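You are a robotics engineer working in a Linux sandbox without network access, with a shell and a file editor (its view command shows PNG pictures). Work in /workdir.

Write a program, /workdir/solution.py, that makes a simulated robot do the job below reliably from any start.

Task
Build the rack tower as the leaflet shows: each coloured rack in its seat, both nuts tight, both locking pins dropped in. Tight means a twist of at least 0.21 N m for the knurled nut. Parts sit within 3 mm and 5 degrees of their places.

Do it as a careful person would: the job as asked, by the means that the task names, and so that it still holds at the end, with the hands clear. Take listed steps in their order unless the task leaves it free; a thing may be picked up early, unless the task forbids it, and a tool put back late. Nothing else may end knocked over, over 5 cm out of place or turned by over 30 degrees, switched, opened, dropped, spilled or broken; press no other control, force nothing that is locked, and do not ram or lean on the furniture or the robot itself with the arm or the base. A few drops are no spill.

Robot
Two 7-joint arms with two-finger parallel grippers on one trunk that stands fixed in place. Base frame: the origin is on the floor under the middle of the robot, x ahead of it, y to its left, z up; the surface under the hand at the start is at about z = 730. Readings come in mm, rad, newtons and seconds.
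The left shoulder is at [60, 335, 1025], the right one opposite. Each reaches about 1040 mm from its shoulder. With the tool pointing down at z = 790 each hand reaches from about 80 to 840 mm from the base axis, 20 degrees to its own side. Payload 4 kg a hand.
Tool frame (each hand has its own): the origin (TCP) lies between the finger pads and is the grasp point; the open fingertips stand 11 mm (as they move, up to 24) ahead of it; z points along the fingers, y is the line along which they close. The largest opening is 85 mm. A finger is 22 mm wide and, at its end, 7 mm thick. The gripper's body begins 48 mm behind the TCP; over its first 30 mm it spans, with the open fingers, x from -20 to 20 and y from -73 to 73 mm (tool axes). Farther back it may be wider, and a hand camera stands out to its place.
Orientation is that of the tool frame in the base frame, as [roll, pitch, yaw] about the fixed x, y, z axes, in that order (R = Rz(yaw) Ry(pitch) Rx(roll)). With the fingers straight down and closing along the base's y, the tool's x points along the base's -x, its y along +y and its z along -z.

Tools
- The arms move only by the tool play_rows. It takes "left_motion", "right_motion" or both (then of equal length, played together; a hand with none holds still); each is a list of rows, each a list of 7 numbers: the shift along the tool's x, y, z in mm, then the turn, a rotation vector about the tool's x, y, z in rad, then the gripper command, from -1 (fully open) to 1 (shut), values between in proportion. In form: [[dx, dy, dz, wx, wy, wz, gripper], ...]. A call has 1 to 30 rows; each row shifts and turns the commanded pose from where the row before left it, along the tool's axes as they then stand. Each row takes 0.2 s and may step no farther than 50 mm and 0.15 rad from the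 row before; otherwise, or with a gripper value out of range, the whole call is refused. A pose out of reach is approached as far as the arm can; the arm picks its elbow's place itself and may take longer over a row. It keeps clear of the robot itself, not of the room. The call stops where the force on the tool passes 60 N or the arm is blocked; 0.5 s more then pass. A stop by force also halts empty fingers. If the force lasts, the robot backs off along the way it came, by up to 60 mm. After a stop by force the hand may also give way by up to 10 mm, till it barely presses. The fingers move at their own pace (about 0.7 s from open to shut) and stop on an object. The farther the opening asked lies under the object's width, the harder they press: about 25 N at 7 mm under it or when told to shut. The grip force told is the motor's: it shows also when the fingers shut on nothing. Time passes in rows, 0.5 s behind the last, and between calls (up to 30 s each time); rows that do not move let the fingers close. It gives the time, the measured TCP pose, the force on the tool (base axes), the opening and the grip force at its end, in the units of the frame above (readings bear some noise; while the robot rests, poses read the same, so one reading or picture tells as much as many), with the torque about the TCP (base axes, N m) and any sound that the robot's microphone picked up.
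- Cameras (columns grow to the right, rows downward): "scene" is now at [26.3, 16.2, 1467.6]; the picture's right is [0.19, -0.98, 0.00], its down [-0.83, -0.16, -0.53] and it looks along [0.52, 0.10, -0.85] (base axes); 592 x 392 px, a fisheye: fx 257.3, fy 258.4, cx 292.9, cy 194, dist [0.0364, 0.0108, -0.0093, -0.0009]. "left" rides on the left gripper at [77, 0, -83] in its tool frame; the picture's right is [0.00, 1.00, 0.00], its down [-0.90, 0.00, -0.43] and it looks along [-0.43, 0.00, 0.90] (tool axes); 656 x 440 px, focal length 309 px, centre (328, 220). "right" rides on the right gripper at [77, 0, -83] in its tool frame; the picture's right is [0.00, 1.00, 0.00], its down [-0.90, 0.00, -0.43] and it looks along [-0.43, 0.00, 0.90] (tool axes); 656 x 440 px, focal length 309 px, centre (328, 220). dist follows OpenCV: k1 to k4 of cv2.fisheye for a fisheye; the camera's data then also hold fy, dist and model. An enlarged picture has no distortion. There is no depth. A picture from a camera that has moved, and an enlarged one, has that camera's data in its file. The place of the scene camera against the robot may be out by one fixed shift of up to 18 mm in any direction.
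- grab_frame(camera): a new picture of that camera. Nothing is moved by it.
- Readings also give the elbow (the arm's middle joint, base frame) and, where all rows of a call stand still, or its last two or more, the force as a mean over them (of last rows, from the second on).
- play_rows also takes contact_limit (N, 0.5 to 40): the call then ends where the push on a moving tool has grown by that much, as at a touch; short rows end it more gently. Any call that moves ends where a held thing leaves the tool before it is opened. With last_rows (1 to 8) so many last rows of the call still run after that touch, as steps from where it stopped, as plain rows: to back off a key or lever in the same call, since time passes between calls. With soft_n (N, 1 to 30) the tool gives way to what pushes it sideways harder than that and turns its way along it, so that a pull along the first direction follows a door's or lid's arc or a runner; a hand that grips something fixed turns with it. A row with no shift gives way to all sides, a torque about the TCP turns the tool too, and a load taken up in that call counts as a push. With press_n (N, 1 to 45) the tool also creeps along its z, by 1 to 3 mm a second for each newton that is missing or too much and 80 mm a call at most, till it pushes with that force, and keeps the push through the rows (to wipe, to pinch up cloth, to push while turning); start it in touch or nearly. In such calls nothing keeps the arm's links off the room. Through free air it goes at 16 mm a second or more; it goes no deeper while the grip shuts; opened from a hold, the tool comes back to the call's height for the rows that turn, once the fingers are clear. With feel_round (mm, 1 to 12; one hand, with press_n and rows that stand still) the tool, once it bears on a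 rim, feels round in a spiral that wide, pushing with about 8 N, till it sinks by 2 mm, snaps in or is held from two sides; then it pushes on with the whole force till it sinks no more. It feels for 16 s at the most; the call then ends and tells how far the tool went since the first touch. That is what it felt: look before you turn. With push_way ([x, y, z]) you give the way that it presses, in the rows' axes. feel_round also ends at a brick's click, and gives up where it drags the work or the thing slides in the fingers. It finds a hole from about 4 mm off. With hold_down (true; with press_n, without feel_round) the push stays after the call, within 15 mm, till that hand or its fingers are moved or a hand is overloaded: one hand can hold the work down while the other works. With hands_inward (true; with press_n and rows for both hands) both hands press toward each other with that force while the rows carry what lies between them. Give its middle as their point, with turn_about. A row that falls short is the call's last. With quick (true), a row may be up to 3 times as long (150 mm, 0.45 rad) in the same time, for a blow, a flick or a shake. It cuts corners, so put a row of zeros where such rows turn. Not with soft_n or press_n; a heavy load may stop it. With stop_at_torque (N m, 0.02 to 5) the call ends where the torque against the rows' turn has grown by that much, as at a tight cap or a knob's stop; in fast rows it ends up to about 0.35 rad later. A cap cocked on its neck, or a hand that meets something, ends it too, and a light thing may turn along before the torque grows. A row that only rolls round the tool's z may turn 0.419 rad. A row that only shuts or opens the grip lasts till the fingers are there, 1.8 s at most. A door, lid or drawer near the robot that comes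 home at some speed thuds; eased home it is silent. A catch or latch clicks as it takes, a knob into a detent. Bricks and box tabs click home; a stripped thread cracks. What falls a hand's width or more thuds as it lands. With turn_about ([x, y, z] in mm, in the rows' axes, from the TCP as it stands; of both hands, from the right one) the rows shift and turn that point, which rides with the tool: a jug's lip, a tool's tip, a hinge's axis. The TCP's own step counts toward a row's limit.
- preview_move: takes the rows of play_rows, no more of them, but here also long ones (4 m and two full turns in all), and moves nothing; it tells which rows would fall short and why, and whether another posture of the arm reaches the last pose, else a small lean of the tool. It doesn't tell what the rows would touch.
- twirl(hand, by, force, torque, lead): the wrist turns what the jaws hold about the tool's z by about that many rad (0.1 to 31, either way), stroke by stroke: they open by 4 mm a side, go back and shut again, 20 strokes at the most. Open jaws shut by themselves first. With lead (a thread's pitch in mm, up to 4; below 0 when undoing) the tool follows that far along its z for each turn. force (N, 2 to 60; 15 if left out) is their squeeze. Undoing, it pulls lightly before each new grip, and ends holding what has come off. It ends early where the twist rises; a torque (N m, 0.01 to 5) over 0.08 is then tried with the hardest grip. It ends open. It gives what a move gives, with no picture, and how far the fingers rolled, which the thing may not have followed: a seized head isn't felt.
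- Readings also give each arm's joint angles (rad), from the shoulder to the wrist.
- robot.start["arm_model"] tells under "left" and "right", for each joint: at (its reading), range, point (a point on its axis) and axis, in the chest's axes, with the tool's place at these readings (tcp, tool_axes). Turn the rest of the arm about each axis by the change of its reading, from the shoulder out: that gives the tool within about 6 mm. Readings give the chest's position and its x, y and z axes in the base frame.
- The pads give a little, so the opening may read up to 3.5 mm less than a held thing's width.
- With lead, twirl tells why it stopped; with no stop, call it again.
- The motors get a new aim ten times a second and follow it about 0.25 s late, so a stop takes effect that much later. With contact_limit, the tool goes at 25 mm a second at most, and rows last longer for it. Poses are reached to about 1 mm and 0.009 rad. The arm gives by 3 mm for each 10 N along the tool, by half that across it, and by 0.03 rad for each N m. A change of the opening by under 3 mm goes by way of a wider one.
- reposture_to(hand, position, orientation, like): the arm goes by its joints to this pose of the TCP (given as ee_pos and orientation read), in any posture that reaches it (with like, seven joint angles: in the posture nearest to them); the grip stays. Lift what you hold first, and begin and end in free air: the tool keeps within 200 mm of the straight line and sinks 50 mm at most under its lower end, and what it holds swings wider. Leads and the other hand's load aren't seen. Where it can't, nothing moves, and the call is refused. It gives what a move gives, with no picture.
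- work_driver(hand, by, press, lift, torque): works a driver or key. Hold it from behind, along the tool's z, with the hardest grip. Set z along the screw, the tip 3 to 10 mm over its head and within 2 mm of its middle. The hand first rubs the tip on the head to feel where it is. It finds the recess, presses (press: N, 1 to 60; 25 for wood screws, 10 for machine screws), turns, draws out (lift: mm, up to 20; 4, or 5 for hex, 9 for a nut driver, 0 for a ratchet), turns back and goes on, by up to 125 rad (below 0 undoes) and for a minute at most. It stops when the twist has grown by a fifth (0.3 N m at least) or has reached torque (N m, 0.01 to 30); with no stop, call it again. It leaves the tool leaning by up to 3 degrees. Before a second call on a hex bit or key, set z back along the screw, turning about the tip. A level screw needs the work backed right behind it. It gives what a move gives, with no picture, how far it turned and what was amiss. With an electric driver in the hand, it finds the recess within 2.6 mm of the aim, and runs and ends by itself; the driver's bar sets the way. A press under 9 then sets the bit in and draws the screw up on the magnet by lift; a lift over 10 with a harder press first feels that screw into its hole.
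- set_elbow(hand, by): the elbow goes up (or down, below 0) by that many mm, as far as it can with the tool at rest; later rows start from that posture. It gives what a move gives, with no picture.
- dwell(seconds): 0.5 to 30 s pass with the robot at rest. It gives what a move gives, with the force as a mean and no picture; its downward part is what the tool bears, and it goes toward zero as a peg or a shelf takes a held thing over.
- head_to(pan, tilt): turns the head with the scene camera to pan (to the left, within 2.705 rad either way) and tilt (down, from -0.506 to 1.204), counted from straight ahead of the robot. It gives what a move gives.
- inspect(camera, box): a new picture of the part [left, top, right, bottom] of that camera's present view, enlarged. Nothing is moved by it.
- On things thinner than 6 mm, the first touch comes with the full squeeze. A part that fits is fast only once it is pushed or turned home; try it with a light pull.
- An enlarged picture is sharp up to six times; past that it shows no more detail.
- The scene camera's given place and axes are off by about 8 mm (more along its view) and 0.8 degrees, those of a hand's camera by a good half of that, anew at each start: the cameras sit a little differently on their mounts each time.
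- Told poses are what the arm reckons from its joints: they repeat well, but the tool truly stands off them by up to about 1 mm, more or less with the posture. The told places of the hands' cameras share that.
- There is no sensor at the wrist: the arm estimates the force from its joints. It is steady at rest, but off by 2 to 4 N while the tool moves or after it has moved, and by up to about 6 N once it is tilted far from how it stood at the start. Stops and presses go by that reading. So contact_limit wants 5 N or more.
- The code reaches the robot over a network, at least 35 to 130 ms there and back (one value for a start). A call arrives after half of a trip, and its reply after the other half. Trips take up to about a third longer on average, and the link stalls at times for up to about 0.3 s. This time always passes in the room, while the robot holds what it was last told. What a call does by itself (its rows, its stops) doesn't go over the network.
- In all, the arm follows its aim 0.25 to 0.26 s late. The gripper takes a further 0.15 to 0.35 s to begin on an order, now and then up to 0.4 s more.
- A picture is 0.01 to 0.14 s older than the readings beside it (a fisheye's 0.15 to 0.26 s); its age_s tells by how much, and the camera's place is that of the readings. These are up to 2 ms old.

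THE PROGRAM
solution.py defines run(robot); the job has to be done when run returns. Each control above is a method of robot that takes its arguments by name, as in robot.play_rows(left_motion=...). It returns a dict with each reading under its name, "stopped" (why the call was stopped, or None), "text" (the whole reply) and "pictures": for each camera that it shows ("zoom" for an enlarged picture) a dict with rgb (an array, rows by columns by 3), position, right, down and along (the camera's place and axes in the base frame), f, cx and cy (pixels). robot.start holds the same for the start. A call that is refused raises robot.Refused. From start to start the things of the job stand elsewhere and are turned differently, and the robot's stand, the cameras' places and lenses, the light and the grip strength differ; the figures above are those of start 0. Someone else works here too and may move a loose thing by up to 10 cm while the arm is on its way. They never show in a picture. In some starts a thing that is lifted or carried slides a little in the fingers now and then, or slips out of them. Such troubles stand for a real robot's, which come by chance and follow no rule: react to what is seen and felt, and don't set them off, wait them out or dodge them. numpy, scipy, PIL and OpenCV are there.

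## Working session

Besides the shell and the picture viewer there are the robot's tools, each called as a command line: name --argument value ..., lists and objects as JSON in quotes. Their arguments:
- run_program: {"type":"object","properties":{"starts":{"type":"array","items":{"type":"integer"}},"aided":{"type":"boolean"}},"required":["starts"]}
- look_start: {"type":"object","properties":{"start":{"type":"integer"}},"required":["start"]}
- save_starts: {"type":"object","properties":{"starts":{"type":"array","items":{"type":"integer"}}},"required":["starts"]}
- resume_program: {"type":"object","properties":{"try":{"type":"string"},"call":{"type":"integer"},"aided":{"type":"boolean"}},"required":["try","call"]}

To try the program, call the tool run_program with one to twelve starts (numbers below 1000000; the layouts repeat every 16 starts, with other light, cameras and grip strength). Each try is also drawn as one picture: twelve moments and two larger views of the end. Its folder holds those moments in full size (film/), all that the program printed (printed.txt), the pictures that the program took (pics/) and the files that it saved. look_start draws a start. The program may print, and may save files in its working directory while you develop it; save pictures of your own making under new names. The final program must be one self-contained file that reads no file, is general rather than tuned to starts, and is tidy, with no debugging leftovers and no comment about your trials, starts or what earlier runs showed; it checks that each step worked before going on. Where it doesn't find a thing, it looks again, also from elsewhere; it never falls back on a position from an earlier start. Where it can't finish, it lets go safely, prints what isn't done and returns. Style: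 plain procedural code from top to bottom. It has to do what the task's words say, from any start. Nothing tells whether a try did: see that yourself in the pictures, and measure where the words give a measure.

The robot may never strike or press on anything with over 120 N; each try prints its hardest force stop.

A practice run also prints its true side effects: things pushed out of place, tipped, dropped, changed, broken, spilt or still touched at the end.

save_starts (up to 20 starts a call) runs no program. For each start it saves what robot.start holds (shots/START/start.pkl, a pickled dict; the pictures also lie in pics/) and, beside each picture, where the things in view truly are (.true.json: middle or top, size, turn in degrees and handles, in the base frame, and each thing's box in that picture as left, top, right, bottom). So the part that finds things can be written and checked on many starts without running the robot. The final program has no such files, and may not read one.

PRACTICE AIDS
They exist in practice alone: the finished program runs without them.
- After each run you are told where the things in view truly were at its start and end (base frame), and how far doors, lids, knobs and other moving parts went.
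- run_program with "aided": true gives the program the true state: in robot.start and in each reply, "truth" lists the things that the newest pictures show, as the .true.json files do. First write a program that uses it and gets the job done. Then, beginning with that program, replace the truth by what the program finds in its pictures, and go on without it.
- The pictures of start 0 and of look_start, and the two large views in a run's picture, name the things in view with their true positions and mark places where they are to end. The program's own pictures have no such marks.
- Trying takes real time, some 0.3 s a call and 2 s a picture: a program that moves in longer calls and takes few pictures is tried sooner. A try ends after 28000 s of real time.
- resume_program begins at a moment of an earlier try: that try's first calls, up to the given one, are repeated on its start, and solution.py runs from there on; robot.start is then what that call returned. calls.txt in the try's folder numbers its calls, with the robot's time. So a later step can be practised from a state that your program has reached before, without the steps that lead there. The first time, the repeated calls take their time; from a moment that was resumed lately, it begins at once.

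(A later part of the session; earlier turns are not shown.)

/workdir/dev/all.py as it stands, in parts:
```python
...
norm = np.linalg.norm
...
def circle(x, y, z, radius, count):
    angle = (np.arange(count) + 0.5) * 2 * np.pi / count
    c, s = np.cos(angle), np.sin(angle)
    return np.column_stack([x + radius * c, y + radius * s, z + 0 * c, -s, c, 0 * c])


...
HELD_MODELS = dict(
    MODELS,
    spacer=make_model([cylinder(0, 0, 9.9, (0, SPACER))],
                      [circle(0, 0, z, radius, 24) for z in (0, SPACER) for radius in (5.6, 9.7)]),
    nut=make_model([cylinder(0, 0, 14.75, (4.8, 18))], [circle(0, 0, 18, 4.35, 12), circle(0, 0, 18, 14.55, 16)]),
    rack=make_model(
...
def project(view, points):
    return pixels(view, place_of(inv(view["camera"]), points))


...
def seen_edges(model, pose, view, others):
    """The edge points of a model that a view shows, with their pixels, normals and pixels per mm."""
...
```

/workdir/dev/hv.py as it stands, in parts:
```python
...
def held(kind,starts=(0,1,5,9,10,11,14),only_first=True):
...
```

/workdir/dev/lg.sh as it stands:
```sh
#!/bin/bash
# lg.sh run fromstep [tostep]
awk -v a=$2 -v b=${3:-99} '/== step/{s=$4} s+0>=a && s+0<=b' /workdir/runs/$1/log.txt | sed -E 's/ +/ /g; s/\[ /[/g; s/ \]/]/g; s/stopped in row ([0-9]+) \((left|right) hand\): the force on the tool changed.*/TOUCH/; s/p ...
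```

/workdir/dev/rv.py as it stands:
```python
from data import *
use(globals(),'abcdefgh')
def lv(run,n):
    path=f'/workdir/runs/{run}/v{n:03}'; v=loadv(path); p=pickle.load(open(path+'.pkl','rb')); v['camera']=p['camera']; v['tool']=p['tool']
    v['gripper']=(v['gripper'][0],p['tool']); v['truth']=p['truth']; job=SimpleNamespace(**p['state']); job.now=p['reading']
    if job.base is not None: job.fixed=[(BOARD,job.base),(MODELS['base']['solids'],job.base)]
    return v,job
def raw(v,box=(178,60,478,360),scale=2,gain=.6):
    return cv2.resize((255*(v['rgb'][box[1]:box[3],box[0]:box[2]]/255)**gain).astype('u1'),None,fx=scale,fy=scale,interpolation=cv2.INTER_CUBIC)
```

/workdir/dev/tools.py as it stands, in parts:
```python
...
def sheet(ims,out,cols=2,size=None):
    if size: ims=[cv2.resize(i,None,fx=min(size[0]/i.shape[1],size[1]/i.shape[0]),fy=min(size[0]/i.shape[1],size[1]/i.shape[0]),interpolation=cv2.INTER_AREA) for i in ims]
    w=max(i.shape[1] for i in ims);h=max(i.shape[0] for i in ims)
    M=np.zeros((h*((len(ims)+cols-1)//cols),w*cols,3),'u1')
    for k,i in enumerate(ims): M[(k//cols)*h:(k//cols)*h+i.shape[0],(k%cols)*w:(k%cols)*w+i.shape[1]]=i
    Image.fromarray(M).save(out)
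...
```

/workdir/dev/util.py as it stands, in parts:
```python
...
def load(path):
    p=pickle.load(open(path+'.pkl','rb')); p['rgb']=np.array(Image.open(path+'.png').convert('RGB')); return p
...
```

```bash
cd /workdir; W=170 dev/lg.sh 013_start14 6 10 | head -150
```

```text
807 == step 6 call 350 ('spacer', 'spacer', (0, 112, 67))
807 take spacer [373 260 730] right cost 1.3 lean [0 -55 0] seat
821 v63 track spacer [373 260 730] [-0.3 -0.5 0 0 0 0] sup 0.86 true[1 1 0] tilt 0
821 #357 c12 F [1.1 -1.9 0.8] w 42.2 
829 took True w 20.1
835 v64 in_hand [0.1 0.1 0 0 0 0.1] sup 0.88 0.0s true[0 1 0] tilt 0
835 seat [0.65 -0.58 0]
835 INJECT [-3.4 -0.9]
837 #365 c10 F [0.3 -1.8 1.9] w 20.1 TOUCH
839 #366 play_rows {'press_n': 12, 'feel_round': 4, 'push_way': [-0.8220489164097718, -0.0009068834487560018, 0.5694161541367881]} F [-0.1 -1 0.4] w 20.1 
839 TEXT right joints allow a turn about the tool's z of: [5.934, -6.109] | the right tool went since the first touch: [6.4, 0.8, -80.7]
852 #367 c10 F [-0.1 -2.4 4.3] w 20.1 
854 left 0.6 off [6.8 2.2 0.6 0.8 -0.6 0.3]
859 v65 seat check False [4 1.7 0 0.2 0.1 0] sup 0.82 true[5 1 1] tilt 1
859 == step 7 call 371 ('spacer', 'spacer', (0, -112, 67))
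859 take spacer [370 327 730] right cost 1.2 lean [0 -55 0] seat
865 v66 track spacer [370 327 730] [-0.4 -0.6 0 0 0 0] sup 0.86 true[1 0 0] tilt 0
865 #376 c12 F [0.1 -1.5 1.4] w 41.9 
872 took True w 18.8
878 v67 in_hand [0.3 0.2 0.2 0.1 0.2 0.1] sup 0.89 0.0s true[0 1 0] tilt 0
878 seat [0.39 0.35 0]
878 INJECT [-2.4 -2.5]
881 v68 in_hand [-0.1 -0.2 -0.1 0 0 0.1] sup 0.89 0.0s true[0 1 -1] tilt 0
881 seat [0.37 0.63 0]
881 INJECT [-2.4 -2.5]
882 #387 c10 F [3.5 2.3 3.2] w 18.8 
888 left 0.5 off [2.4 2.2 0.5 0.4 -0.2 0]
894 v69 seat check False [0.8 0.9 0 0.1 0.2 0] sup 0.86 true[1 1 1] tilt 1
894 == step 8 call 391 ('rack', 'yellow rack', (0, 50, 63))
894 take yellow rack [787 -160 734] right cost 0.6 lean [20 -20 88] seat
901 v70 track yellow rack [787 -160 734] [0.7 0 0 0 0 -0.3] sup 0.77 true[0 0 -1] tilt 4
901 #396 c12 F [0 1.3 1.6] w 74.9 
909 took True w 53.1
916 v71 in_hand [-1.6 0.1 2.8 0 0.3 0.1] sup 0.78 0.7s true[0 2 -2] tilt 1
916 seat [3.41 0.37 0]
919 v72 in_hand [0 0.1 0.1 0 0.1 0] sup 0.78 0.0s true[0 2 -2] tilt 1
919 seat [3.5 0 0]
921 #407 c10 F [1.1 -2.3 5.4] w 52.8 
923 left 1.3 off [0.5 -0.7 1.3 -0.4 0.1 0.1]
928 v73 seat check False [-3.4 0.1 0 0 0 -0.1] sup 0.67 true[4 0 -2] tilt 3
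928 == step 9 call 411 ('rack', 'green rack', (0, -50, 63))
928 take green rack [419 -201 738] left cost 0.1 lean [-9 9 90] seat
943 v74 track green rack [419 -201 738] [0.1 0.4 0 0 0 -0.6] sup 0.82 true[1 1 0] tilt 0
943 #418 c12 F [2.2 -1.2 0.2] w 75.2 
951 took True w 53.1
951 #422 play_rows {} F [4.1 0.1 -1.2] w 0.0 stopped in row 10 (left hand): the held thing left the tool; the commanded pose is now the measured one
954 travel left False [620 133 858] [-111.8 -248.1 -21.1 5.3 -7.2 -139.2] [0.86 1.03 0.16 0.85 -0.1 1.36 0.12]
954 LINE UP failed, w 0.0
954 PUT BACK, still held: True
976 STOCK v78 4 views 19s {} green rack[480 -166 753]/178/0.81
976 take white rack [576 -193 738] right cost 1.1 lean [-9 9 90] relay [460 105 738]
1008 v79 track white rack [576 -193 738] [0.4 -0.4 0 0 0 0.1] sup 0.85 true[-1 0 0] tilt 0
1008 #446 c12 F [0.3 -0.2 2.6] w 75.2 
1015 took True w 52.8
1021 v80 in_hand [-0.2 0.1 -0.1 0.1 0.2 0] sup 0.77 0.0s true[0 1 0] tilt 0
1023 #454 c10 F [-0.2 -0.7 4.1] w 52.8 
1025 left -0.3 off [0 -0.1 -0.3 0.1 -0.1 -0.2]
1029 FREE UP green rack True
1029 take green rack [481 -165 775] right cost 5.7 lean [-101 101 42] relay [475 -211 779]
1035 v81 track green rack [481 -165 775] [-2.1 1.5 0.1 0 0 -0.2] sup 0.38 true[3 0 7] tilt 0
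1056 STOCK v85 4 views 33s {} green rack[482 -163 755]/174/0.79
1056 took False w 85.1
1056 take green rack [482 -166 777] left cost 6.5 lean [-101 101 42] relay [475 -104 779]
1098 v86 track green rack [482 -166 777] [0 3 0.2 0 0 -0.8] sup 0.33 true[-1 -4 5] tilt 0
1122 STOCK v90 4 views 35s {} green rack[481 -164 760]/0/0.70
1122 took False w 85.1
1122 take green rack [481 -164 738] left cost 0.2 lean [-9 9 90] seat
1160 v91 track green rack [481 -164 738] [0 0.4 0 0 0 0.4] sup 0.77 true[0 0 0] tilt 0
1160 #503 c12 F [4.8 -4.6 0.4] w 75.2 
1168 took True w 51.2
1174 v92 in_hand [0.5 0 0.1 0 0 0] sup 0.34 2.5s true[-1 1 -33] tilt 2
1174 seat [2.32 0.47 0]
1174 LINE UP failed, w 45.2
1174 #511 play_rows {} F [2.1 -4.6 -3.3] w 0.7 stopped in row 8 (left hand): the held thing left the tool; the commanded pose is now the measured one heard: thud
1179 travel left False [480 -160 812] [103.4 176.4 151.3 2.4 0.8 -9.2] [0.82 0.8 0.79 1.1 -0.7 1.41 -1.77]
1180 PUT BACK, still held: True
1204 STOCK v96 4 views 47s {} pink rack[493 8 760]/0/0.71 green rack[660 170 876]/94/0.64 white rack[444 122 760]/0/0.59
1204 take green rack [638 170 877] left cost 6.1 lean [101 -101 42] relay [475 -79 779]
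1240 v97 track green rack [638 170 877] [1.5 2.1 0 0 0 -0.7] sup 0.26 true[-39 59 -55] tilt 0
1261 STOCK v101 4 views 38s {} green rack[494 43 802]/180/0.42
1261 took False w 84.8
1261 take green rack [494 43 824] left cost 6.3 lean [-101 101 42] relay [475 -79 779]
1295 travel left True [492 49 882] [0 0.2 -0.1 0.4 0.2 -0.1] [-0.42 0.79 -0.96 2.12 -0.37 -0.03 1.34]
1296 v102 track green rack [494 43 824] [0.1 2.9 0 0 0 1.3] sup 0.30 true[7 35 -15] tilt 55
1319 STOCK v106 4 views 37s {} green rack[654 109 831]/126/0.64
1319 took False w 84.8
1319 FREE UP green rack False
1373 STOCK v110 4 views 2s {'rack': 1}
1434 STOCK v122 12 views 5s {'rack': 1}
1434 STOCK v122 12 views 15s {} green rack[725 231 777]/101/0.77
1434 FREE UP green rack False
1482 STOCK v126 4 views 1s {'rack': 1}
1544 STOCK v138 12 views 4s {'rack': 1}
1544 STOCK v138 12 views 14s {} green rack[615 178 884]/74/0.86
1544 FREE UP green rack False
1586 STOCK v142 4 views 4s {} green rack[495 91 782]/43/0.41
1647 STOCK v154 12 views 5s {'rack': 1}
1647 STOCK v154 12 views 39s {} green rack[551 235 829]/122/0.61
1647 take green rack [569 234 840] left cost 5.7 lean [-101 101 42] relay [475 -79 779]
1685 v155 track green rack [569 234 840] [-8.4 2 0 0 0 0.7] sup 0.27 true[81 -5 -8] tilt 0
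1707 STOCK v159 4 views 32s {} green rack[636 407 792]/101/0.51
1707 took False w 84.8
1707 take green rack [658 407 796] left cost 4.1 lean [-27 27 87] relay [460 -95 738]
1742 v160 track green rack [658 407 796] [1.7 -1.5 -0.3 0 0.8 -0.6] sup 0.78 true[-15 -174 -22] tilt 0
1742 #798 c12 F [1.1 0.1 -0.6] w 62.7 
1772 STOCK v164 4 views 34s {} green rack[702 485 824]/85/0.55
1772 took False w 85.1
1772 take green rack [680 485 822] left cost 6.1 lean [101 -101 42] relay [475 -79 779]
1807 v165 track green rack [680 485 822] [-3.9 0.3 0 0 0 2.2] sup 0.37 true[-75 -255 -3] tilt 0
1827 STOCK v169 4 views 35s {} green rack[642 470 785]/94/0.49
1827 took False w 85.1
1827 take green rack [664 469 786] left cost 4.5 lean [0 -45 0] relay [460 -95 738]
1863 travel left True [620 471 857] [0.3 0.4 0.7 0.2 0.2 -0.2] [-1.18 1.18 -1.27 2.13 -0.79 -0.73 -1.48]
1864 v170 track green rack [664 469 786] [4.8 -3.3 0 0 0 -3.6] sup 0.18 true[-24 -237 -15] tilt 0
1889 STOCK v174 4 views 40s {} green rack[713 478 819]/87/0.56
1889 took False w 85.1
1924 END cpu 663 calls 861 views 174
```

```bash
cd /workdir; dmesg 2>/dev/null | grep -i -E "oom|killed" | tail -3
cat > dev/an.sh <<'E'
#!/bin/bash
# an.sh run [from] [to]: only the unusual lines
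W=400 /workdir/dev/lg.sh $1 ${2:-0} ${3:-99} | awk '/== step/{s="s"$4; next} /left the tool|STOCK|PUT BACK|LINE UP|CHANGE|FREE UP|took False|REFUSED|sighting|went since|relay|heard|Traceback|Error|screwed|travel .* False/{print s,$0; next} / left [0-9]/{if ($3>3) print s,$0}' | sed -E "s/TEXT .*went since the first touch/FELT/; s/stopped in row [0-9]+ \((left|right) hand\): the held thing left the tool; the commanded pose is now the measured one/SLIP/; s/play_rows \{\}//" | cut -c1-${W:-150}
E
chmod +x dev/an.sh; for s in 2 12 15 9; do echo "--- $s"; W=130 dev/an.sh 013_start$s; done
```

```text
--- 2
 208 STOCK v20 20 views 72s {} pin[604 -226 830]/1/0.62 top plate[641 548 760]/16/0.64
s2 311 FELT: [-0.1, -4.2, -80.3]
s3 362 STOCK v34 4 views 6s {} blue rack[369 -162 759]/0/0.63
s3 362 took False w 85.1
s3 362 take blue rack [369 -162 737] left cost 3.1 lean [0 0 0] relay [435 -20 738]
s4 450 #196  F [-0.4 -0.1 0.8] w 0.0 SLIP
s4 453 travel right False [520 133 805] [109.1 -97.4 62.4 3.2 3.6 36.5] [0.49 1.16 -0.61 0.58 0.69 1.56 1.4]
s4 453 LINE UP failed, w 0.0
s4 453 PUT BACK, still held: True
s4 477 STOCK v44 4 views 17s {} red rack[672 -19 754]/176/0.56
s4 477 FREE UP red rack False
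s4 520 STOCK v48 4 views 2s {} red rack[678 -19 757]/5/0.67
s4 587 STOCK v60 12 views 1s {}
s5 650 FELT: [-1.5, 2.1, -80.5]
s7 737 FELT: [2.2, 2.9, -80.6]
s10 856 FELT: [-1.9, 1.8, -16.1] | stopped in row 2 (left hand): it sank and bears again, or is held from two sides; the commanded
s10 864 left 56.9 off [-2.6 1.8 56.8 -0.2 0.4 0.1]
s11 908 FELT: [-1.7, -3.3, -64.0] | stopped in row 2 (right hand): it sank and bears again, or is held from two sides; the command
s12 941 FELT: [-0.1, -4.0, -64.1] | stopped in row 2 (right hand): it sank and bears again, or is held from two sides; the command
s12 965 v97 sighting [-0.2 -0.9 1.3 -1 0.7 0] sup 0.64 vs 0.59 true[0 0 -1] tilt 0
s15 1063 FELT: [1.5, 3.2, -22.0] | stopped in row 2 (left hand): it sank and bears again, or is held from two sides; the commanded
s16 1093 left 6.9 off [1.9 0.8 6.9 0 -0.6 0.1]
s16 1178 screwed False 11.3
s16 1188 left 10.7 off [-0.3 -0.5 10.7 -0.1 -0.2 0.2]
s16 1385 screwed True -0.7
s17 1415 STOCK v116 4 views 0s {} nut[525 -7 747]/0/0.89
s17 1415 took False w 85.1
s17 1443 FELT: [-2.8, 2.4, -6.7] | stopped in row 2 (right hand): it sank and bears again, or is held from two sides; the commande
s17 1448 left 6.9 off [-1.8 1.9 6.9 -0.5 -0.1 -0.3]
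s17 1642 screwed True 0.1
s18 1670 STOCK v123 4 views 2s {} pin[545 -226 831]/2/0.70 pin[604 -226 830]/2/0.71
s18 1670 took False w 85.1
--- 12
 104 STOCK v20 20 views 78s {} white rack[423 -434 759]/0/0.64
s1 171 FELT: [-0.6, 1.2, -0.1]
s5 367 FELT: [-0.2, 3.1, -16.0] | stopped in row 2 (left hand): it sank and bears again, or is held from two sides; the commanded 
s5 374 left 107.7 off [-0.5 3.2 107.5 0.1 0.8 -0.1]
s7 459 FELT: [2.3, 3.4, -80.4]
s10 569 FELT: [-1.5, -0.2, -69.2] | stopped in row 2 (left hand): it sank and bears again, or is held from two sides; the commande
s11 618 FELT: [-3.0, -2.9, -63.9] | stopped in row 2 (right hand): it sank and bears again, or is held from two sides; the command
s12 673 FELT: [-0.1, -3.3, -64.2] | stopped in row 2 (left hand): it sank and bears again, or is held from two sides; the commande
s15 779 FELT: [1.9, 4.2, -16.1] | stopped in row 2 (left hand): it sank and bears again, or is held from two sides; the commanded 
s15 785 left 5.9 off [1.5 3.7 5.8 0 0.6 0]
s15 798 v79 sighting [0.9 0.4 6.1 -0.3 2.2 0] sup 0.85 vs 0.46 true[-1 0 0] tilt 1
s16 853 FELT: [1.0, 0.8, -5.4] | stopped in row 2 (right hand): it sank and bears again, or is held from two sides; the commanded 
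s16 857 left 7.2 off [1.7 1 7.2 0.1 -0.5 -0.2]
s16 947 screwed False 13.4
s16 952 CHANGE POSTURE right [0.45 1.27 -1.75 0.59 1.56 1.91 3.07] [0.7 0.99 0 0.55 0 1.6 -2.53]
s16 954 CHANGE POSTURE right [0.45 1.27 -1.78 0.59 1.59 1.93 3.06] [0.7 0.99 0 0.55 0 1.6 -2.53]
s16 971 left 7.4 off [-0.2 0.6 7.4 0 -0.2 0.1]
s16 1194 screwed True -1.7
s17 1222 STOCK v90 4 views 2s {} nut[442 -261 747]/0/0.76
s17 1222 took False w 85.3
s17 1248 FELT: [-1.3, 0.5, -5.1] | stopped in row 2 (right hand): it sank and bears again, or is held from two sides; the commande
s17 1256 left 6.0 off [-1.7 1.9 6 0.7 -0.1 -0.2]
s17 1603 screwed False 11.2
s17 1611 left 7.0 off [-0.4 -0.3 7 -0.2 0.2 0.2]
s17 1936 screwed False 13.3
s17 1944 left 7.3 off [-0.6 -0.1 7.3 0 0.1 0.1]
s17 2291 screwed False 14.5
s17 2302 left 8.4 off [-1.5 0.7 8.4 0 0.1 0.1]
s17 2480 screwed True -0.9
--- 15
 170 STOCK v20 20 views 73s {} pin[594 -226 830]/1/0.63 pin[654 -226 830]/1/0.65 pink rack[453 -240 759]/0/0.62 green rack[393 -32
s2 272 FELT: [-0.5, -3.7, -80.5]
s5 385 FELT: [-2.3, 3.0, -80.5]
s6 431 FELT: [3.7, 0.3, -80.2]
s7 468 CHANGE POSTURE right [1.55 0.78 0.3 0.72 0.5 1.54 -2.3] [1.55 1.17 0.29 1.03 0.5 1.56 -2.31]
s7 471 CHANGE POSTURE right [1.56 0.78 0.3 0.73 0.5 1.53 -2.31] [1.55 1.17 0.29 1.03 0.5 1.56 -2.31]
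s7 474 CHANGE POSTURE right [1.56 0.78 0.31 0.73 0.5 1.53 -2.31] [1.55 1.17 0.29 1.03 0.5 1.56 -2.31]
s7 477 CHANGE POSTURE right [1.56 0.78 0.31 0.73 0.5 1.53 -2.31] [1.55 1.17 0.29 1.03 0.5 1.56 -2.31]
s7 480 CHANGE POSTURE right [1.56 0.78 0.31 0.73 0.5 1.53 -2.31] [1.55 1.17 0.29 1.03 0.5 1.56 -2.31]
s7 482 CHANGE POSTURE right [1.56 0.78 0.32 0.73 0.49 1.53 -2.31] [1.55 1.17 0.29 1.03 0.5 1.56 -2.31]
s7 482 travel right False [331 121 837] [2.3 143.8 278.4 40.3 -4.4 5.1] [1.56 0.78 0.32 0.73 0.49 1.53 -2.31]
s7 482 took False w 42.5
s10 635 FELT: [-3.3, -0.8, -73.0] | stopped in row 2 (left hand): it sank and bears again, or is held from two sides; the commande
s11 675 FELT: [-1.8, -0.9, -62.8] | stopped in row 2 (left hand): it sank and bears again, or is held from two sides; the commande
s12 723 FELT: [-2.3, -4.0, -64.2] | stopped in row 2 (right hand): it sank and bears again, or is held from two sides; the command
s15 828 left 5.3 off [0 0.5 5.3 0 0.2 0]
s15 844 v76 sighting [0.1 -0.1 -1.2 0.1 0.8 0] sup 0.76 vs 0.75 true[-1 0 1] tilt 0
s16 874 STOCK v81 4 views 0s {} nut[427 -117 747]/0/0.92
s16 874 took False w 85.0
s16 898 left 6.6 off [2.1 0.2 6.6 -0.3 -0.2 0.2]
s16 981 screwed False 11.6
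s16 992 left 5.9 off [-0.1 -1.1 5.9 0.2 0.3 0.1]
s16 1171 screwed True -1.4
s17 1203 FELT: [-1.7, 0.5, -5.6] | stopped in row 2 (right hand): it sank and bears again, or is held from two sides; the commande
s17 1207 left 6.8 off [-2.5 1.3 6.8 0.3 -0.2 0.1]
s17 1400 screwed True -0.2
--- 9
 113 STOCK v20 20 views 64s {}
s2 244 FELT: [0.0, -4.0, -80.5]
s5 361 FELT: [0.0, 3.4, -16.1] | stopped in row 2 (left hand): it sank and bears again, or is held from two sides; the commanded p
s5 368 left 107.7 off [-0.2 3 107.7 -0.1 0.2 0]
s6 413 FELT: [3.4, 1.4, -80.4]
s7 481 FELT: [1.9, 2.5, -80.8]
s9 549 LINE UP failed, w 52.8
s9 557 PUT BACK, still held: False
s10 616 FELT: [-2.4, -0.8, -73.0] | stopped in row 2 (left hand): it sank and bears again, or is held from two sides; the commande
s11 652 FELT: [-3.6, -2.0, -63.9] | stopped in row 2 (left hand): it sank and bears again, or is held from two sides; the commande
s13 689 take white rack [823 -154 734] right cost 3.8 lean [0 -45 0] relay [485 5 738]
s15 782 take top plate [828 472 740] left cost 1.3 lean [24 24 -88] relay [510 -145 738]
s16 875 left 7.2 off [2.3 0.9 7.2 0.2 -0.4 -0.2]
s16 945 screwed False 12.0
s16 953 left 7.2 off [0.2 -0.3 7.2 0.1 -0.1 -0.1]
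s16 1134 screwed True 3.4
s17 1160 FELT: [-0.7, 1.0, -5.9] | stopped in row 2 (left hand): it sank and bears again, or is held from two sides; the commanded
s17 1166 left 6.9 off [-1.2 1.5 6.9 0.6 0.3 -0.2]
s17 1356 screwed True 1.8
s19 1421 STOCK v96 4 views 2s {} pin[753 -275 830]/2/0.82
s19 1421 took False w 85.1
```

```bash
cd /workdir; W=150 dev/lg.sh 013_start12 17 17 | grep -v "INJECT\|seat \[" | sed -E "s/twirl \{'hand': '[a-z]+', /tw /; s/'lead.*\}//; s/the twist at the wrist rose to the torque asked for/TWIST/" | grep -v "^[0-9]* #.* tw " | cut -c1-130 | head -48; for s in 0 2 6 7 9 12 15; do grep -h "track nut" runs/013_start$s/log.txt | sed -E 's/.*(sup [0-9.]+).*/\1/' | tr '\n' ' '; echo -n "| "; done; echo; grep -h "screwed True" runs/013*/log.txt | awk '{print $4}' | tr '\n' ' '
```

```text
1196 == step 17 call 478 ('nut', 'nut', (0, -112, 168))
1196 take nut [442 -260 738] right cost 0.0 lean [0 0 0] seat
1202 v86 track nut [442 -260 738] [-0.5 -0.4 0 0 0 0] sup 0.49 
1222 STOCK v90 4 views 2s {} nut[442 -261 747]/0/0.76
1222 took False w 85.3
1222 take nut [442 -261 738] right cost 0.0 lean [0 0 0] seat
1231 v91 track nut [442 -261 738] [0.4 1.1 0 0 0 0] sup 0.78 
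1231 #503 c12 F [-0.6 2 2.1] w 50.0 
1238 took True w 29.9
1242 v92 in_hand [0.3 0.1 0.5 0 0 0] sup 0.50 0.1s 
1245 v93 in_hand [-0.3 0.2 0 0 0 0] sup 0.46 0.1s 
1246 #514 c10 F [-0.3 1.2 0.2] w 29.6 TOUCH
1248 #515 play_rows {'press_n': 12, 'feel_round': 4, 'push_way': [0.0029999955000020243, 0.0015926457495540791, 0.9999942317366217
1248 TEXT right joints allow a turn about the tool's z of: [5.934, -1.396] | the right tool went since the first touch: [-1.3, 0.5
1256 left 6.0 off [-1.7 1.9 6 0.7 -0.1 -0.2]
1256 TEXT fingers rolled: 17.977 | strokes: 6
1324 TEXT fingers rolled: 12.741 | strokes: 5
1386 TEXT fingers rolled: 3.735 | strokes: 3
1415 TEXT fingers rolled: -16.755 | strokes: 6
1495 TEXT fingers rolled: -12.566 | strokes: 5
1566 TEXT fingers rolled: -6.283 | strokes: 3 | stopped: it has come off its thread and is still held
1603 screwed False 11.2
1608 v94 in_hand [-0.8 0.1 -0.7 0 0 0] sup 0.48 0.1s 
1609 #528 c10 F [-2.7 0.3 2.5] w 28.9 TOUCH
1611 left 7.0 off [-0.4 -0.3 7 -0.2 0.2 0.2]
1611 TEXT fingers rolled: 17.977 | strokes: 6
1677 TEXT fingers rolled: 12.741 | strokes: 5
1736 TEXT fingers rolled: 2.793 | strokes: 3
1763 TEXT fingers rolled: -14.835 | strokes: 5
1826 TEXT fingers rolled: -13.439 | strokes: 5
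1898 TEXT fingers rolled: -6.283 | strokes: 3 | stopped: it has come off its thread and is still held
1936 screwed False 13.3
1940 v95 in_hand [0.5 0.1 0.6 0 0 0] sup 0.44 0.2s 
1942 #541 c10 F [-3.4 0.8 0.7] w 28.9 TOUCH
1944 left 7.3 off [-0.6 -0.1 7.3 0 0.1 0.1]
1944 TEXT fingers rolled: 17.977 | strokes: 6
2010 TEXT fingers rolled: 12.741 | strokes: 5
2071 TEXT fingers rolled: 4.573 | strokes: 3
2102 TEXT fingers rolled: -14.312 | strokes: 5
2165 TEXT fingers rolled: -12.566 | strokes: 5
2237 TEXT fingers rolled: -9.425 | strokes: 4 | stopped: it has come off its thread and is still held
2291 screwed False 14.5
2296 v96 in_hand [0.5 0.1 0.9 0 0 0] sup 0.47 0.1s 
2298 v97 in_hand [-0.2 0 0.1 0 0 0] sup 0.47 0.1s 
2300 #557 c10 F [-5.4 2.8 4.1] w 28.9 TOUCH
2302 left 8.4 off [-1.5 0.7 8.4 0 0.1 0.1]
2302 TEXT fingers rolled: 17.977 | strokes: 6
2368 TEXT fingers rolled: 12.741 | strokes: 5
sup 0.65 sup 0.79 | sup 0.72 sup 0.46 sup 0.56 | sup 0.77 sup 0.62 | sup 0.62 sup 0.81 sup 0.65 sup 0.75 sup 0.65 | sup 0.80 sup 0.60 | sup 0.67 sup 0.49 sup 0.78 | sup 0.45 sup 0.60 sup 0.60 | 
-0.4 -0.5 -1.7 -0.9 -1.4 -0.2 -0.7 0.1 2.1 2.4 2.0 2.5 3.4 1.8 
```

```bash
cd /workdir; for s in 0 7; do echo "--- $s"; W=120 dev/an.sh 013_start$s | grep -v "FELT\|screwed True"; done; echo "--- 6";  W=120 dev/an.sh 013_start6 0 17 | grep -v "FELT\|screwed True"; W=140 dev/lg.sh 013_start6 18 18 | grep -v "seat \[\|c12\|travel.*True" | head -70
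```

```text
--- 0
 221 STOCK v20 20 views 68s {} spacer[315 43 751]/0/0.64
 282 STOCK v24 4 views 1s {} spacer[315 43 751]/0/0.85
s7 577 travel right False [330 -520 1120] [6.7 -195.1 0.9 -26.9 -5.4 -22.3] [0.28 0.73 1.93 1.61 2.45 -1.3 -2.3]
s7 639 travel right False [330 -520 1120] [4.8 -196.4 0.4 -27.2 -5.3 -22.7] [0.28 0.73 1.93 1.61 2.44 -1.3 -2.3]
s9 756 travel right False [570 34 859] [311.4 -72.1 200.9 7.4 -64.7 -23.5] [0.87 1.35 1.84 0.6 2.09 -1.02 -2.48]
s9 756 LINE UP failed, w 52.7
s9 791 PUT BACK, still held: False
s9 824 STOCK v56 4 views 1s {} green rack[468 -243 759]/0/0.69
s9 824 took False w 85.3
s16 1067 left 7.7 off [0.2 -0.3 7.7 0.2 -0.2 0]
s17 1297 left 6.8 off [0.2 -0.3 6.8 0.2 -0.1 -0.1]
--- 7
 165 STOCK v20 20 views 55s {}
s8 514 LINE UP failed, w 45.2
s8 530 PUT BACK, still held: False
s8 558 STOCK v49 4 views 1s {} yellow rack[832 -227 752]/0/0.86
s8 558 took False w 85.1
s11 704 STOCK v63 4 views 1s {} spacer[691 -129 759]/0/0.87
s11 704 took False w 85.1
s12 735 take spacer [760 158 740] left cost 4.7 lean [0 68 0] relay [445 16 748]
s15 869 take top plate [760 442 736] left cost 2.2 lean [24 -24 88] relay [460 31 738]
s16 948 left 7.4 off [-0.3 -0.2 7.4 0.5 0 0]
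s17 1163 #490  F [2.2 -3.2 1.4] w 0.0 SLIP
s17 1165 travel right False [619 -31 955] [-63.3 133.7 8.2 -2.5 -3.8 -0.8] [0.58 1 -0.67 0.63 0.63 1.61 -0.96]
s17 1165 LINE UP failed, w 0.0
s17 1165 PUT BACK, still held: True
s17 1189 STOCK v89 4 views 2s {} nut[521 174 747]/0/0.89
s17 1189 take nut [521 174 738] left cost 3.5 lean [0 -35 0] relay [460 31 738]
s17 1501 screwed False 6.7
s17 1503 LINE UP failed, w 17.6
s17 1503 PUT BACK, still held: True
s17 1515 v99 sighting [-0.4 0.6 14.1 0.4 0.2 0] sup 0.12 vs 0.09 
s17 1534 STOCK v103 4 views 4s {} nut[612 29 915]/0/0.64
s17 1558 left 7.5 off [-0.2 -0.7 7.5 -0.2 0 0.3]
--- 6
 183 STOCK v20 20 views 63s {} yellow rack[725 -235 756]/7/0.65
s12 646 take spacer [696 179 740] left cost 5.0 lean [87 -27 -27] relay [389 5 748]
s16 818 left 7.2 off [0.1 0 7.2 0 0 0]
s16 1226 screwed False 17.9
s16 1239 left 8.2 off [0.4 0.2 8.2 -0.1 -0.4 -0.1]
s16 1635 screwed False 17.4
s16 1648 left 7.6 off [-0.1 0.2 7.6 0 -0.2 0.2]
s17 1852 left 6.9 off [0 -0.4 6.9 -0.5 0 0.1]
2046 == step 18 call 470 ('pin', 'pin', (-38, 50, 8))
2046 take pin [595 -372 742] right cost 0.0 lean [0 -12 0] seat
2059 v82 track pin [595 -372 742] [-1.3 -1.9 0 0.4 0.2 0] sup 0.53 true[1 0 0] tilt 2
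2067 took True w 16.0
2074 v83 in_hand [-3.1 0 3.2 0.4 0 0.1] sup 0.68 0.1s true[2 0 3] tilt 1
2077 v84 in_hand [-2.7 0.1 3.4 0.3 0 0.1] sup 0.76 0.1s true[3 0 8] tilt 1
2080 v85 in_hand [-1.1 0.1 3.1 -0.2 0 0] sup 0.64 0.1s true[4 0 11] tilt 1
2084 v86 in_hand [-0.3 0.1 -0.3 -0.2 0 0] sup 0.64 0.1s true[4 2 10] tilt 1
2085 #495 c10 F [-3.8 -2.6 1.8] w 16.0 TOUCH
2092 left 47.0 off [-2.2 -0.5 47 0 0.2 -0.2]
2095 v87 in_hand [-0.4 0 -0.2 0.4 0 0.1] sup 0.61 0.1s true[1 0 11] tilt 3
2097 #501 c10 F [-3.5 0.1 2.8] w 16.0 TOUCH
2103 left 47.1 off [-1.8 -0.6 47.1 -0.1 0.1 -0.1]
2107 v88 in_hand [0.7 0.1 0.4 0 0 0] sup 0.64 0.1s true[4 2 10] tilt 1
2109 #507 c10 F [-3.3 -1.3 3.4] w 16.0 TOUCH
2115 left 46.8 off [-1.7 0.1 46.8 0.2 0.1 -0.2]
2119 v89 in_hand [-0.7 0.1 -0.5 0.1 0 0] sup 0.45 0.2s true[-1 -1 10] tilt 5
2120 #513 c10 F [0.9 -1.8 1.1] w 16.0 TOUCH
2123 left 148.8 off [-0.1 1.5 148.8 0.2 0 0.2]
2127 v90 in_hand [1.1 0.1 0.7 -0.1 0 0] sup 0.56 0.1s true[1 0 11] tilt 3
2128 #519 c10 F [-3.1 -0.2 2.7] w 16.0 TOUCH
2134 left 46.3 off [-0.7 -0.7 46.3 -0.1 -0.1 -0.3]
2139 v91 in_hand [-2.4 -0.1 -0.3 0.3 0 0.1] sup 0.42 0.2s true[-1 -3 11] tilt 6
2141 #526 c10 F [0.3 -1.1 1.5] w 16.0 TOUCH
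2143 left 147.9 off [1.1 1.1 147.9 0.3 -0.2 0.4]
2147 v92 in_hand [-2.2 0.1 -0.4 -0.6 0 -0.2] sup 0.64 0.1s true[5 4 12] tilt 3
2148 #532 c10 F [-0.7 -0.3 1.2] w 16.0 TOUCH
2153 left 92.8 off [-1 0 92.8 0.3 -0.1 -0.1]
2156 v93 in_hand [-0.5 -0.1 3.7 0.8 0 0.1] sup 0.40 0.2s true[-2 -5 16] tilt 10
2159 v94 in_hand [-0.2 0 0 -0.2 0 0] sup 0.38 0.2s true[-3 -5 15] tilt 10
2161 #541 c10 F [0.2 -6 6.9] w 16.0 
2169 left 1.7 off [1.8 -4.6 1.7 -0.2 -0.2 -0.2]
2182 v97 sighting [-1.4 5.2 -1.2 1.1 -0.1 0] sup 0.35 vs 0.34 true[-9 -48 -11] tilt 18
2204 STOCK v101 4 views 26s {} pin[358 175 739]/91/0.58
2204 v101 seat check False [-1.7 2.6 0 0 0 0] sup 0.25 true[-11 -44 -12] tilt 18
2204 take pin [358 264 740] right cost 9.2 lean [0 90 0] relay [410 174 740]
2236 v102 track pin [358 264 740] [-0.6 -3.2 0 0 0 -0.6] sup 0.63 true[164 -136 84] tilt 18
2262 STOCK v106 4 views 25s {} pin[358 273 739]/90/0.57
2262 took False w 85.2
2262 take pin [358 362 740] right cost 8.4 lean [0 75 0] relay [410 174 740]
2292 v107 track pin [358 362 740] [-1 -1.7 0 0 0 0.2] sup 0.63 true[164 -235 84] tilt 18
2320 STOCK v111 4 views 27s {} pin[357 384 741]/90/0.52
2320 took False w 85.2
2320 take pin [357 295 741] left cost 2.0 lean [0 -55 0] seat
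2358 v112 track pin [357 295 741] [-0.3 -4 0.4 -0.2 0 0.1] sup 0.58 true[164 -344 82] tilt 18
2386 STOCK v116 4 views 7s {} pin[358 278 739]/90/0.61
2386 took False w 84.8
2386 take pin [358 189 738] right cost 8.1 lean [0 105 0] relay [410 174 740]
2405 v117 track pin [358 189 738] [-0.1 -0.9 0 0 0 0.2] sup 0.46 true[163 -242 84] tilt 18
2436 STOCK v121 4 views 31s {} pin[357 364 741]/90/0.56
2436 took False w 85.2
2436 take pin [357 275 741] left cost 4.0 lean [0 -68 0] seat
2479 v122 track pin [357 275 741] [-0.5 -4.3 0.1 0 0 0] sup 0.47 true[164 -324 82] tilt 18
2507 STOCK v126 4 views 8s {} pin[358 368 738]/88/0.55
2507 took False w 85.2
2507 take pin [358 279 735] left cost 4.6 lean [0 -55 0] seat
2521 v127 track pin [358 279 735] [-1.5 2 0.2 -0.1 0 -0.6] sup 0.53 true[163 -334 85] tilt 19
2549 STOCK v131 4 views 8s {} pin[358 389 738]/90/0.53
2549 took False w 85.2
2549 take pin [358 300 739] left cost 4.9 lean [0 -68 0] seat
2564 v132 track pin [358 300 739] [-0.5 -0.5 0.6 -0.2 0 0.3] sup 0.56 true[164 -352 85] tilt 19
2591 STOCK v136 4 views 8s {} pin[358 369 738]/90/0.62
2591 took False w 84.8
2591 take pin [358 280 739] left cost 7.1 lean [0 55 0] relay [410 174 740]
2605 v137 track pin [358 280 739] [-0.4 1.2 -0.1 0.1 0 -0.2] sup 0.61 true[163 -334 85] tilt 19
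2633 STOCK v141 4 views 7s {} pin[358 365 740]/89/0.61
2633 took False w 85.2
2633 take pin [358 276 738] left cost 6.9 lean [0 70 0] relay [410 174 740]
2647 v142 track pin [358 276 738] [-1.4 2.9 0 0 0 -0.1] sup 0.57 true[164 -331 83] tilt 19
2675 STOCK v146 4 views 8s {} pin[358 369 738]/90/0.62
```

```bash
cd /workdir; cat > dev/t_v.py <<'E'
from rv import *
# t_v.py run:n:x,y,z:halfsize ...  crops about a world point
ims=[]
for a in sys.argv[1:]:
    run,n,p,h=a.split(':'); v,job=lv(run,int(n)); p=np.array(list(map(float,p.split(',')))); uv=project(v,p[None])[0]; r=int(float(h)*v['f']/norm(p-v['camera'][:3,3]))
    im=np.pad(v['rgb'],((300,300),(300,300),(0,0))); u,w=(uv+300).astype(int); c=im[max(w-r,0):w+r,max(u-r,0):u+r]
    ims.append(cv2.resize((255*(c/255)**.8).astype('u1'),(280,280),interpolation=cv2.INTER_CUBIC) if c.size else np.zeros((280,280,3),'u1'))
sheet(ims,'view/a.png',4)
E
python3 dev/t_v.py 013_start14:{75,76,77,78}:481,-164,760:80 013_start14:{93,94,95,96}:502,80,780:100 013_start2:{41,42,43,44}:676,-19,755:80; python3 - <<'E'
import pickle
for r,ns in (('013_start14',(78,96)),('013_start2',(44,))):
    for n in ns: print([(t['name'],t['centre'],t['tilt']) for t in pickle.load(open(f'/workdir/runs/{r}/v{n:03}.pkl','rb'))['truth'] if t['name'][:3] in ('gre','red','pin','whi')])
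E
```

```text
[('red half rack', [622.0, 130.0, 770.0], 0), ('green half rack', [481.0, -164.0, 760.0], 0), ('white half rack', [576.0, -193.0, 760.0], 0), ('pink half rack', [495.0, -20.0, 760.0], 0)]
[('red half rack', [622.0, 130.0, 770.0], 0), ('green half rack', [502.0, 80.0, 788.0], 55), ('white half rack', [458.0, 107.0, 760.0], 0), ('pink half rack', [493.0, 8.0, 760.0], 0)]
[('red half rack', [678.0, -19.0, 756.0], 6), ('green half rack', [375.0, -231.0, 760.0], 0), ('white half rack', [585.0, -135.0, 760.0], 0), ('pink half rack', [359.0, 55.0, 760.0], 0)]
```

View /workdir/view/a.png

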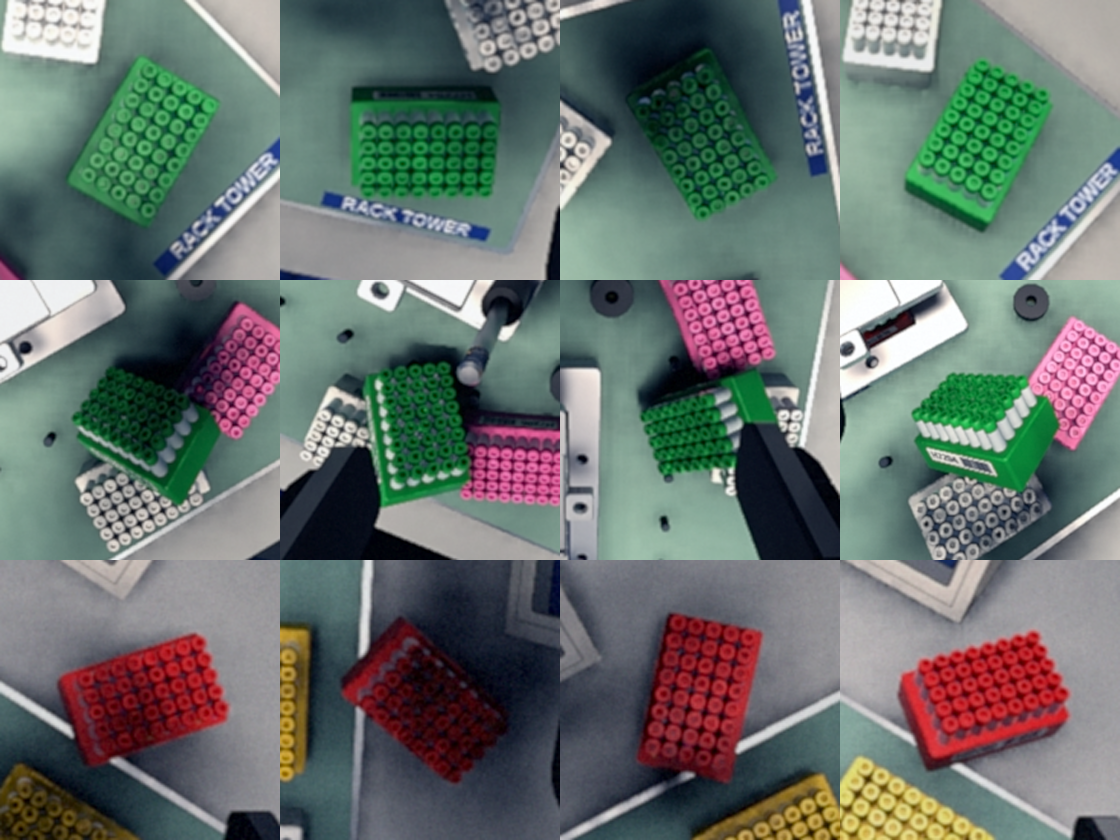

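```bash
cd /workdir; W=130 dev/lg.sh 013_start7 8 8 | head -11; W=130 dev/lg.sh 013_start9 9 9 | head -16 | tail -12; cat > dev/t_h.py <<'E'
from rv import *
ims=[]
for a in sys.argv[1:]:
    run,n=a.split(':'); v,job=lv(run,int(n)); im=raw(v,(198,120,458,380),1.5)
    if job.held:
        k=job.held['thing']['kind']; _,uv,_,_=seen_edges(HELD_MODELS[k],v['tool']@job.held['pose'],v,[])
        for u in (uv-(198,120)+.5)*1.5-.5: cv2.circle(im,(int(u[0]*8),int(u[1]*8)),5,(255,255,0),-1,cv2.LINE_AA,3)
    ims.append(im)
sheet(ims,'view/a.png',3)
E
n=$(W=130 dev/lg.sh 013_start7 8 8 | grep -m1 in_hand | sed -E 's/.* v([0-9]+) .*/\1/'); python3 dev/t_h.py 013_start14:92 013_start7:$n 013_start6:83 013_start6:86 013_start6:87 013_start6:94
```

```text
492 == step 8 call 216 ('rack', 'yellow rack', (0, 50, 63))
492 take yellow rack [834 -227 730] right cost 0.2 lean [20 -20 88] seat
499 v43 track yellow rack [834 -227 730] [-0.9 -0.1 0 0 0 0.2] sup 0.88 true[0 0 0] tilt 0
499 #221 c12 F [1.5 0.2 1.4] w 75.2 
506 took True w 53.3
514 v44 in_hand [-2.8 0.1 -1.3 0 -0.1 0] sup 0.46 1.0s true[1 2 -34] tilt 1
514 seat [0.72 -0.26 0]
514 LINE UP failed, w 45.2
524 #236 c10 F [1.4 0.5 2.6] w 45.2 TOUCH
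530 PUT BACK, still held: False
530 take yellow rack [830 -228 762] right cost 1.1 lean [-20 20 88] seat
549 took True w 52.8
549 LINE UP failed, w 52.8
552 #283 c10 F [-1 -0.7 1.5] w 52.8 
557 PUT BACK, still held: False
557 take green rack [573 -243 737] right cost 1.2 lean [-9 9 90] seat
566 v54 track green rack [573 -243 737] [-0.5 0.2 0 0.1 0.1 0.1] sup 0.85 true[1 1 1] tilt 0
566 #290 c12 F [0 -2.8 1.1] w 75.2 
574 took True w 52.8
580 v55 in_hand [-0.7 0.3 -0.2 0.1 0.2 0.1] sup 0.50 0.9s true[0 0 0] tilt 0
580 seat [0.03 0.04 0]
582 #298 c10 F [-1.1 -0.7 0] w 52.8 
584 left -2.1 off [-0.2 -0.4 -2.1 0.1 0 -0.4]
```

View /workdir/view/a.png

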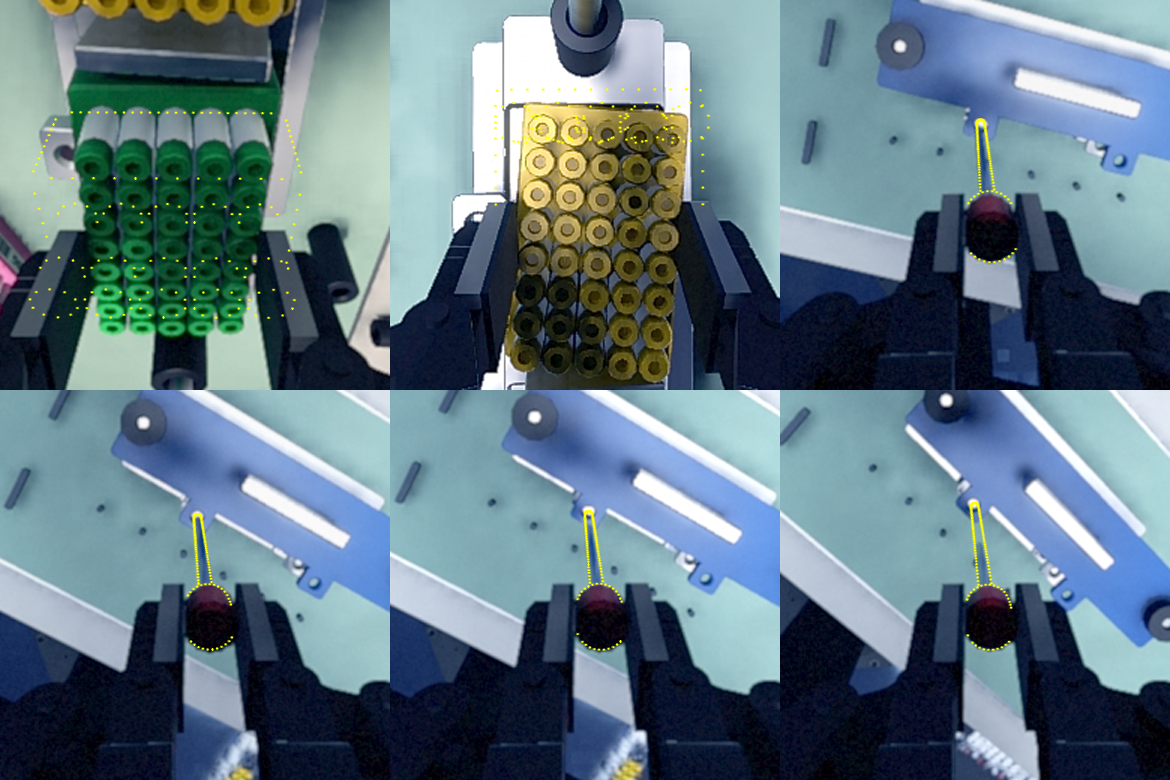

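```bash
cd /workdir; W=210 dev/lg.sh 013_start0 6 9 | grep -v "seat \[\|c12\|c10\|in_hand\|track\|took True\|left -\?[0-9]" | head -24; grep -m1 PREVIEW runs/013_start15/log.txt | cut -c1-330; for s in 6 7; do W=150 dev/lg.sh 013_start$s 16 17 | grep "rolled\|screwed\|  *left [0-9]" | sed -E 's/^[0-9]+ //; s/TEXT fingers rolled: //; s/ \| strokes: [0-9]+//; s/ \| stopped: the twist.*/T/; s/ \| stopped: it has come.*/OFF/; s/ off.*//' | tr '\n' ' '; echo; done
```

```text
487 == step 6 call 200 ('spacer', 'spacer', (0, 112, 67))
487 take spacer [450 50 738] right cost 1.4 lean [0 -25 0] seat
493 travel left True [330 520 1120] [-1 -0.3 -0.8 0.1 -0.4 -0.1] [-1.38 0.07 -0.81 1.57 0.05 1.51 0.21]
513 travel right True [565 188 975] [-0.6 1.9 0 0 -0.3 -0.1] [1.3 1 1.31 1.1 1.96 -1.24 -2.58]
530 v44 seat check False [0.1 0.8 0 0 0 0] sup 0.61 true[0 0 0] tilt 0
530 == step 7 call 219 ('spacer', 'spacer', (0, -112, 67))
530 take spacer [623 238 738] left cost 1.4 lean [0 -55 0] seat
577 travel right False [330 -520 1120] [6.7 -195.1 0.9 -26.9 -5.4 -22.3] [0.28 0.73 1.93 1.61 2.45 -1.3 -2.3]
582 travel left True [627 249 845] [0.7 -0.1 -0.3 -0.1 0.1 0.3] [-0.61 1.45 -1.2 0.94 0.27 1.44 1.75]
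639 travel right False [330 -520 1120] [4.8 -196.4 0.4 -27.2 -5.3 -22.7] [0.28 0.73 1.93 1.61 2.44 -1.3 -2.3]
643 travel left True [576 -20 971] [0.7 -0.1 0.9 -0.1 0.2 0] [-0.13 1.28 -1.26 0.84 0.19 1.45 1.51]
657 v47 seat check False [-0.4 -0.3 0 0.1 0.1 0] sup 0.86 true[0 -2 0] tilt 0
657 == step 8 call 260 ('rack', 'yellow rack', (0, 50, 63))
657 take yellow rack [672 -137 737] right cost 0.2 lean [20 -20 88] seat
671 travel right True [667 -138 837] [-0.1 -0.6 -0.6 0.1 0 -0.3] [0.9 0.95 1.03 1.64 1.88 -0.77 -2.32]
694 v50 seat check False [1.3 0.9 -0.1 0.1 0 0] sup 0.84 true[0 -1 -2] tilt 0
694 == step 9 call 279 ('rack', 'green rack', (0, -50, 63))
694 take green rack [468 -242 737] right cost 0.1 lean [-9 9 90] seat
756 travel right False [570 34 859] [311.4 -72.1 200.9 7.4 -64.7 -23.5] [0.87 1.35 1.84 0.6 2.09 -1.02 -2.48]
756 LINE UP failed, w 52.7
779 travel right True [471 -239 812] [-1.1 0.1 -0.3 0 0 0] [1.04 1.07 1.32 1.79 2.25 -1.23 -1.56]
785 travel right True [471 -239 812] [0.8 -0.6 0 0 0.2 0] [1.03 1.08 1.33 1.78 2.24 -1.25 -1.55]
791 PUT BACK, still held: False
791 take green rack [470 -242 750] right cost 0.1 lean [-9 9 90] seat
457 PREVIEW right hand would fall short: row 23 (row 23: the arm would meet the other arm; short by 12.0 mm and 0.035 rad; no clear posture reaches the last pose from here; it does with the tool turned by [0.052, 0.209, -0.157] rad about the base axes)
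left 7.2 16.232 12.566 9.652T -13.282 -12.741 -12.392OFF screwed False 17.9 left 8.2 16.232 12.566 8.954T -14.853 -13.439 -12.566OFF screwed False 17.4 left 7.6 16.232 12.566 8.901T screwed True 2.1 left 6.9 13.09 12.566 11.868T screwed True 2.4 
left 7.4 15.359 12.741 9.913T screwed True 2.0 10.175 7.208 9.774 11.921 8.727 | stopped: the grip shut on nothing screwed False 6.7 left 7.5 16.057 15.708 6.51T screwed True 2.5 
```

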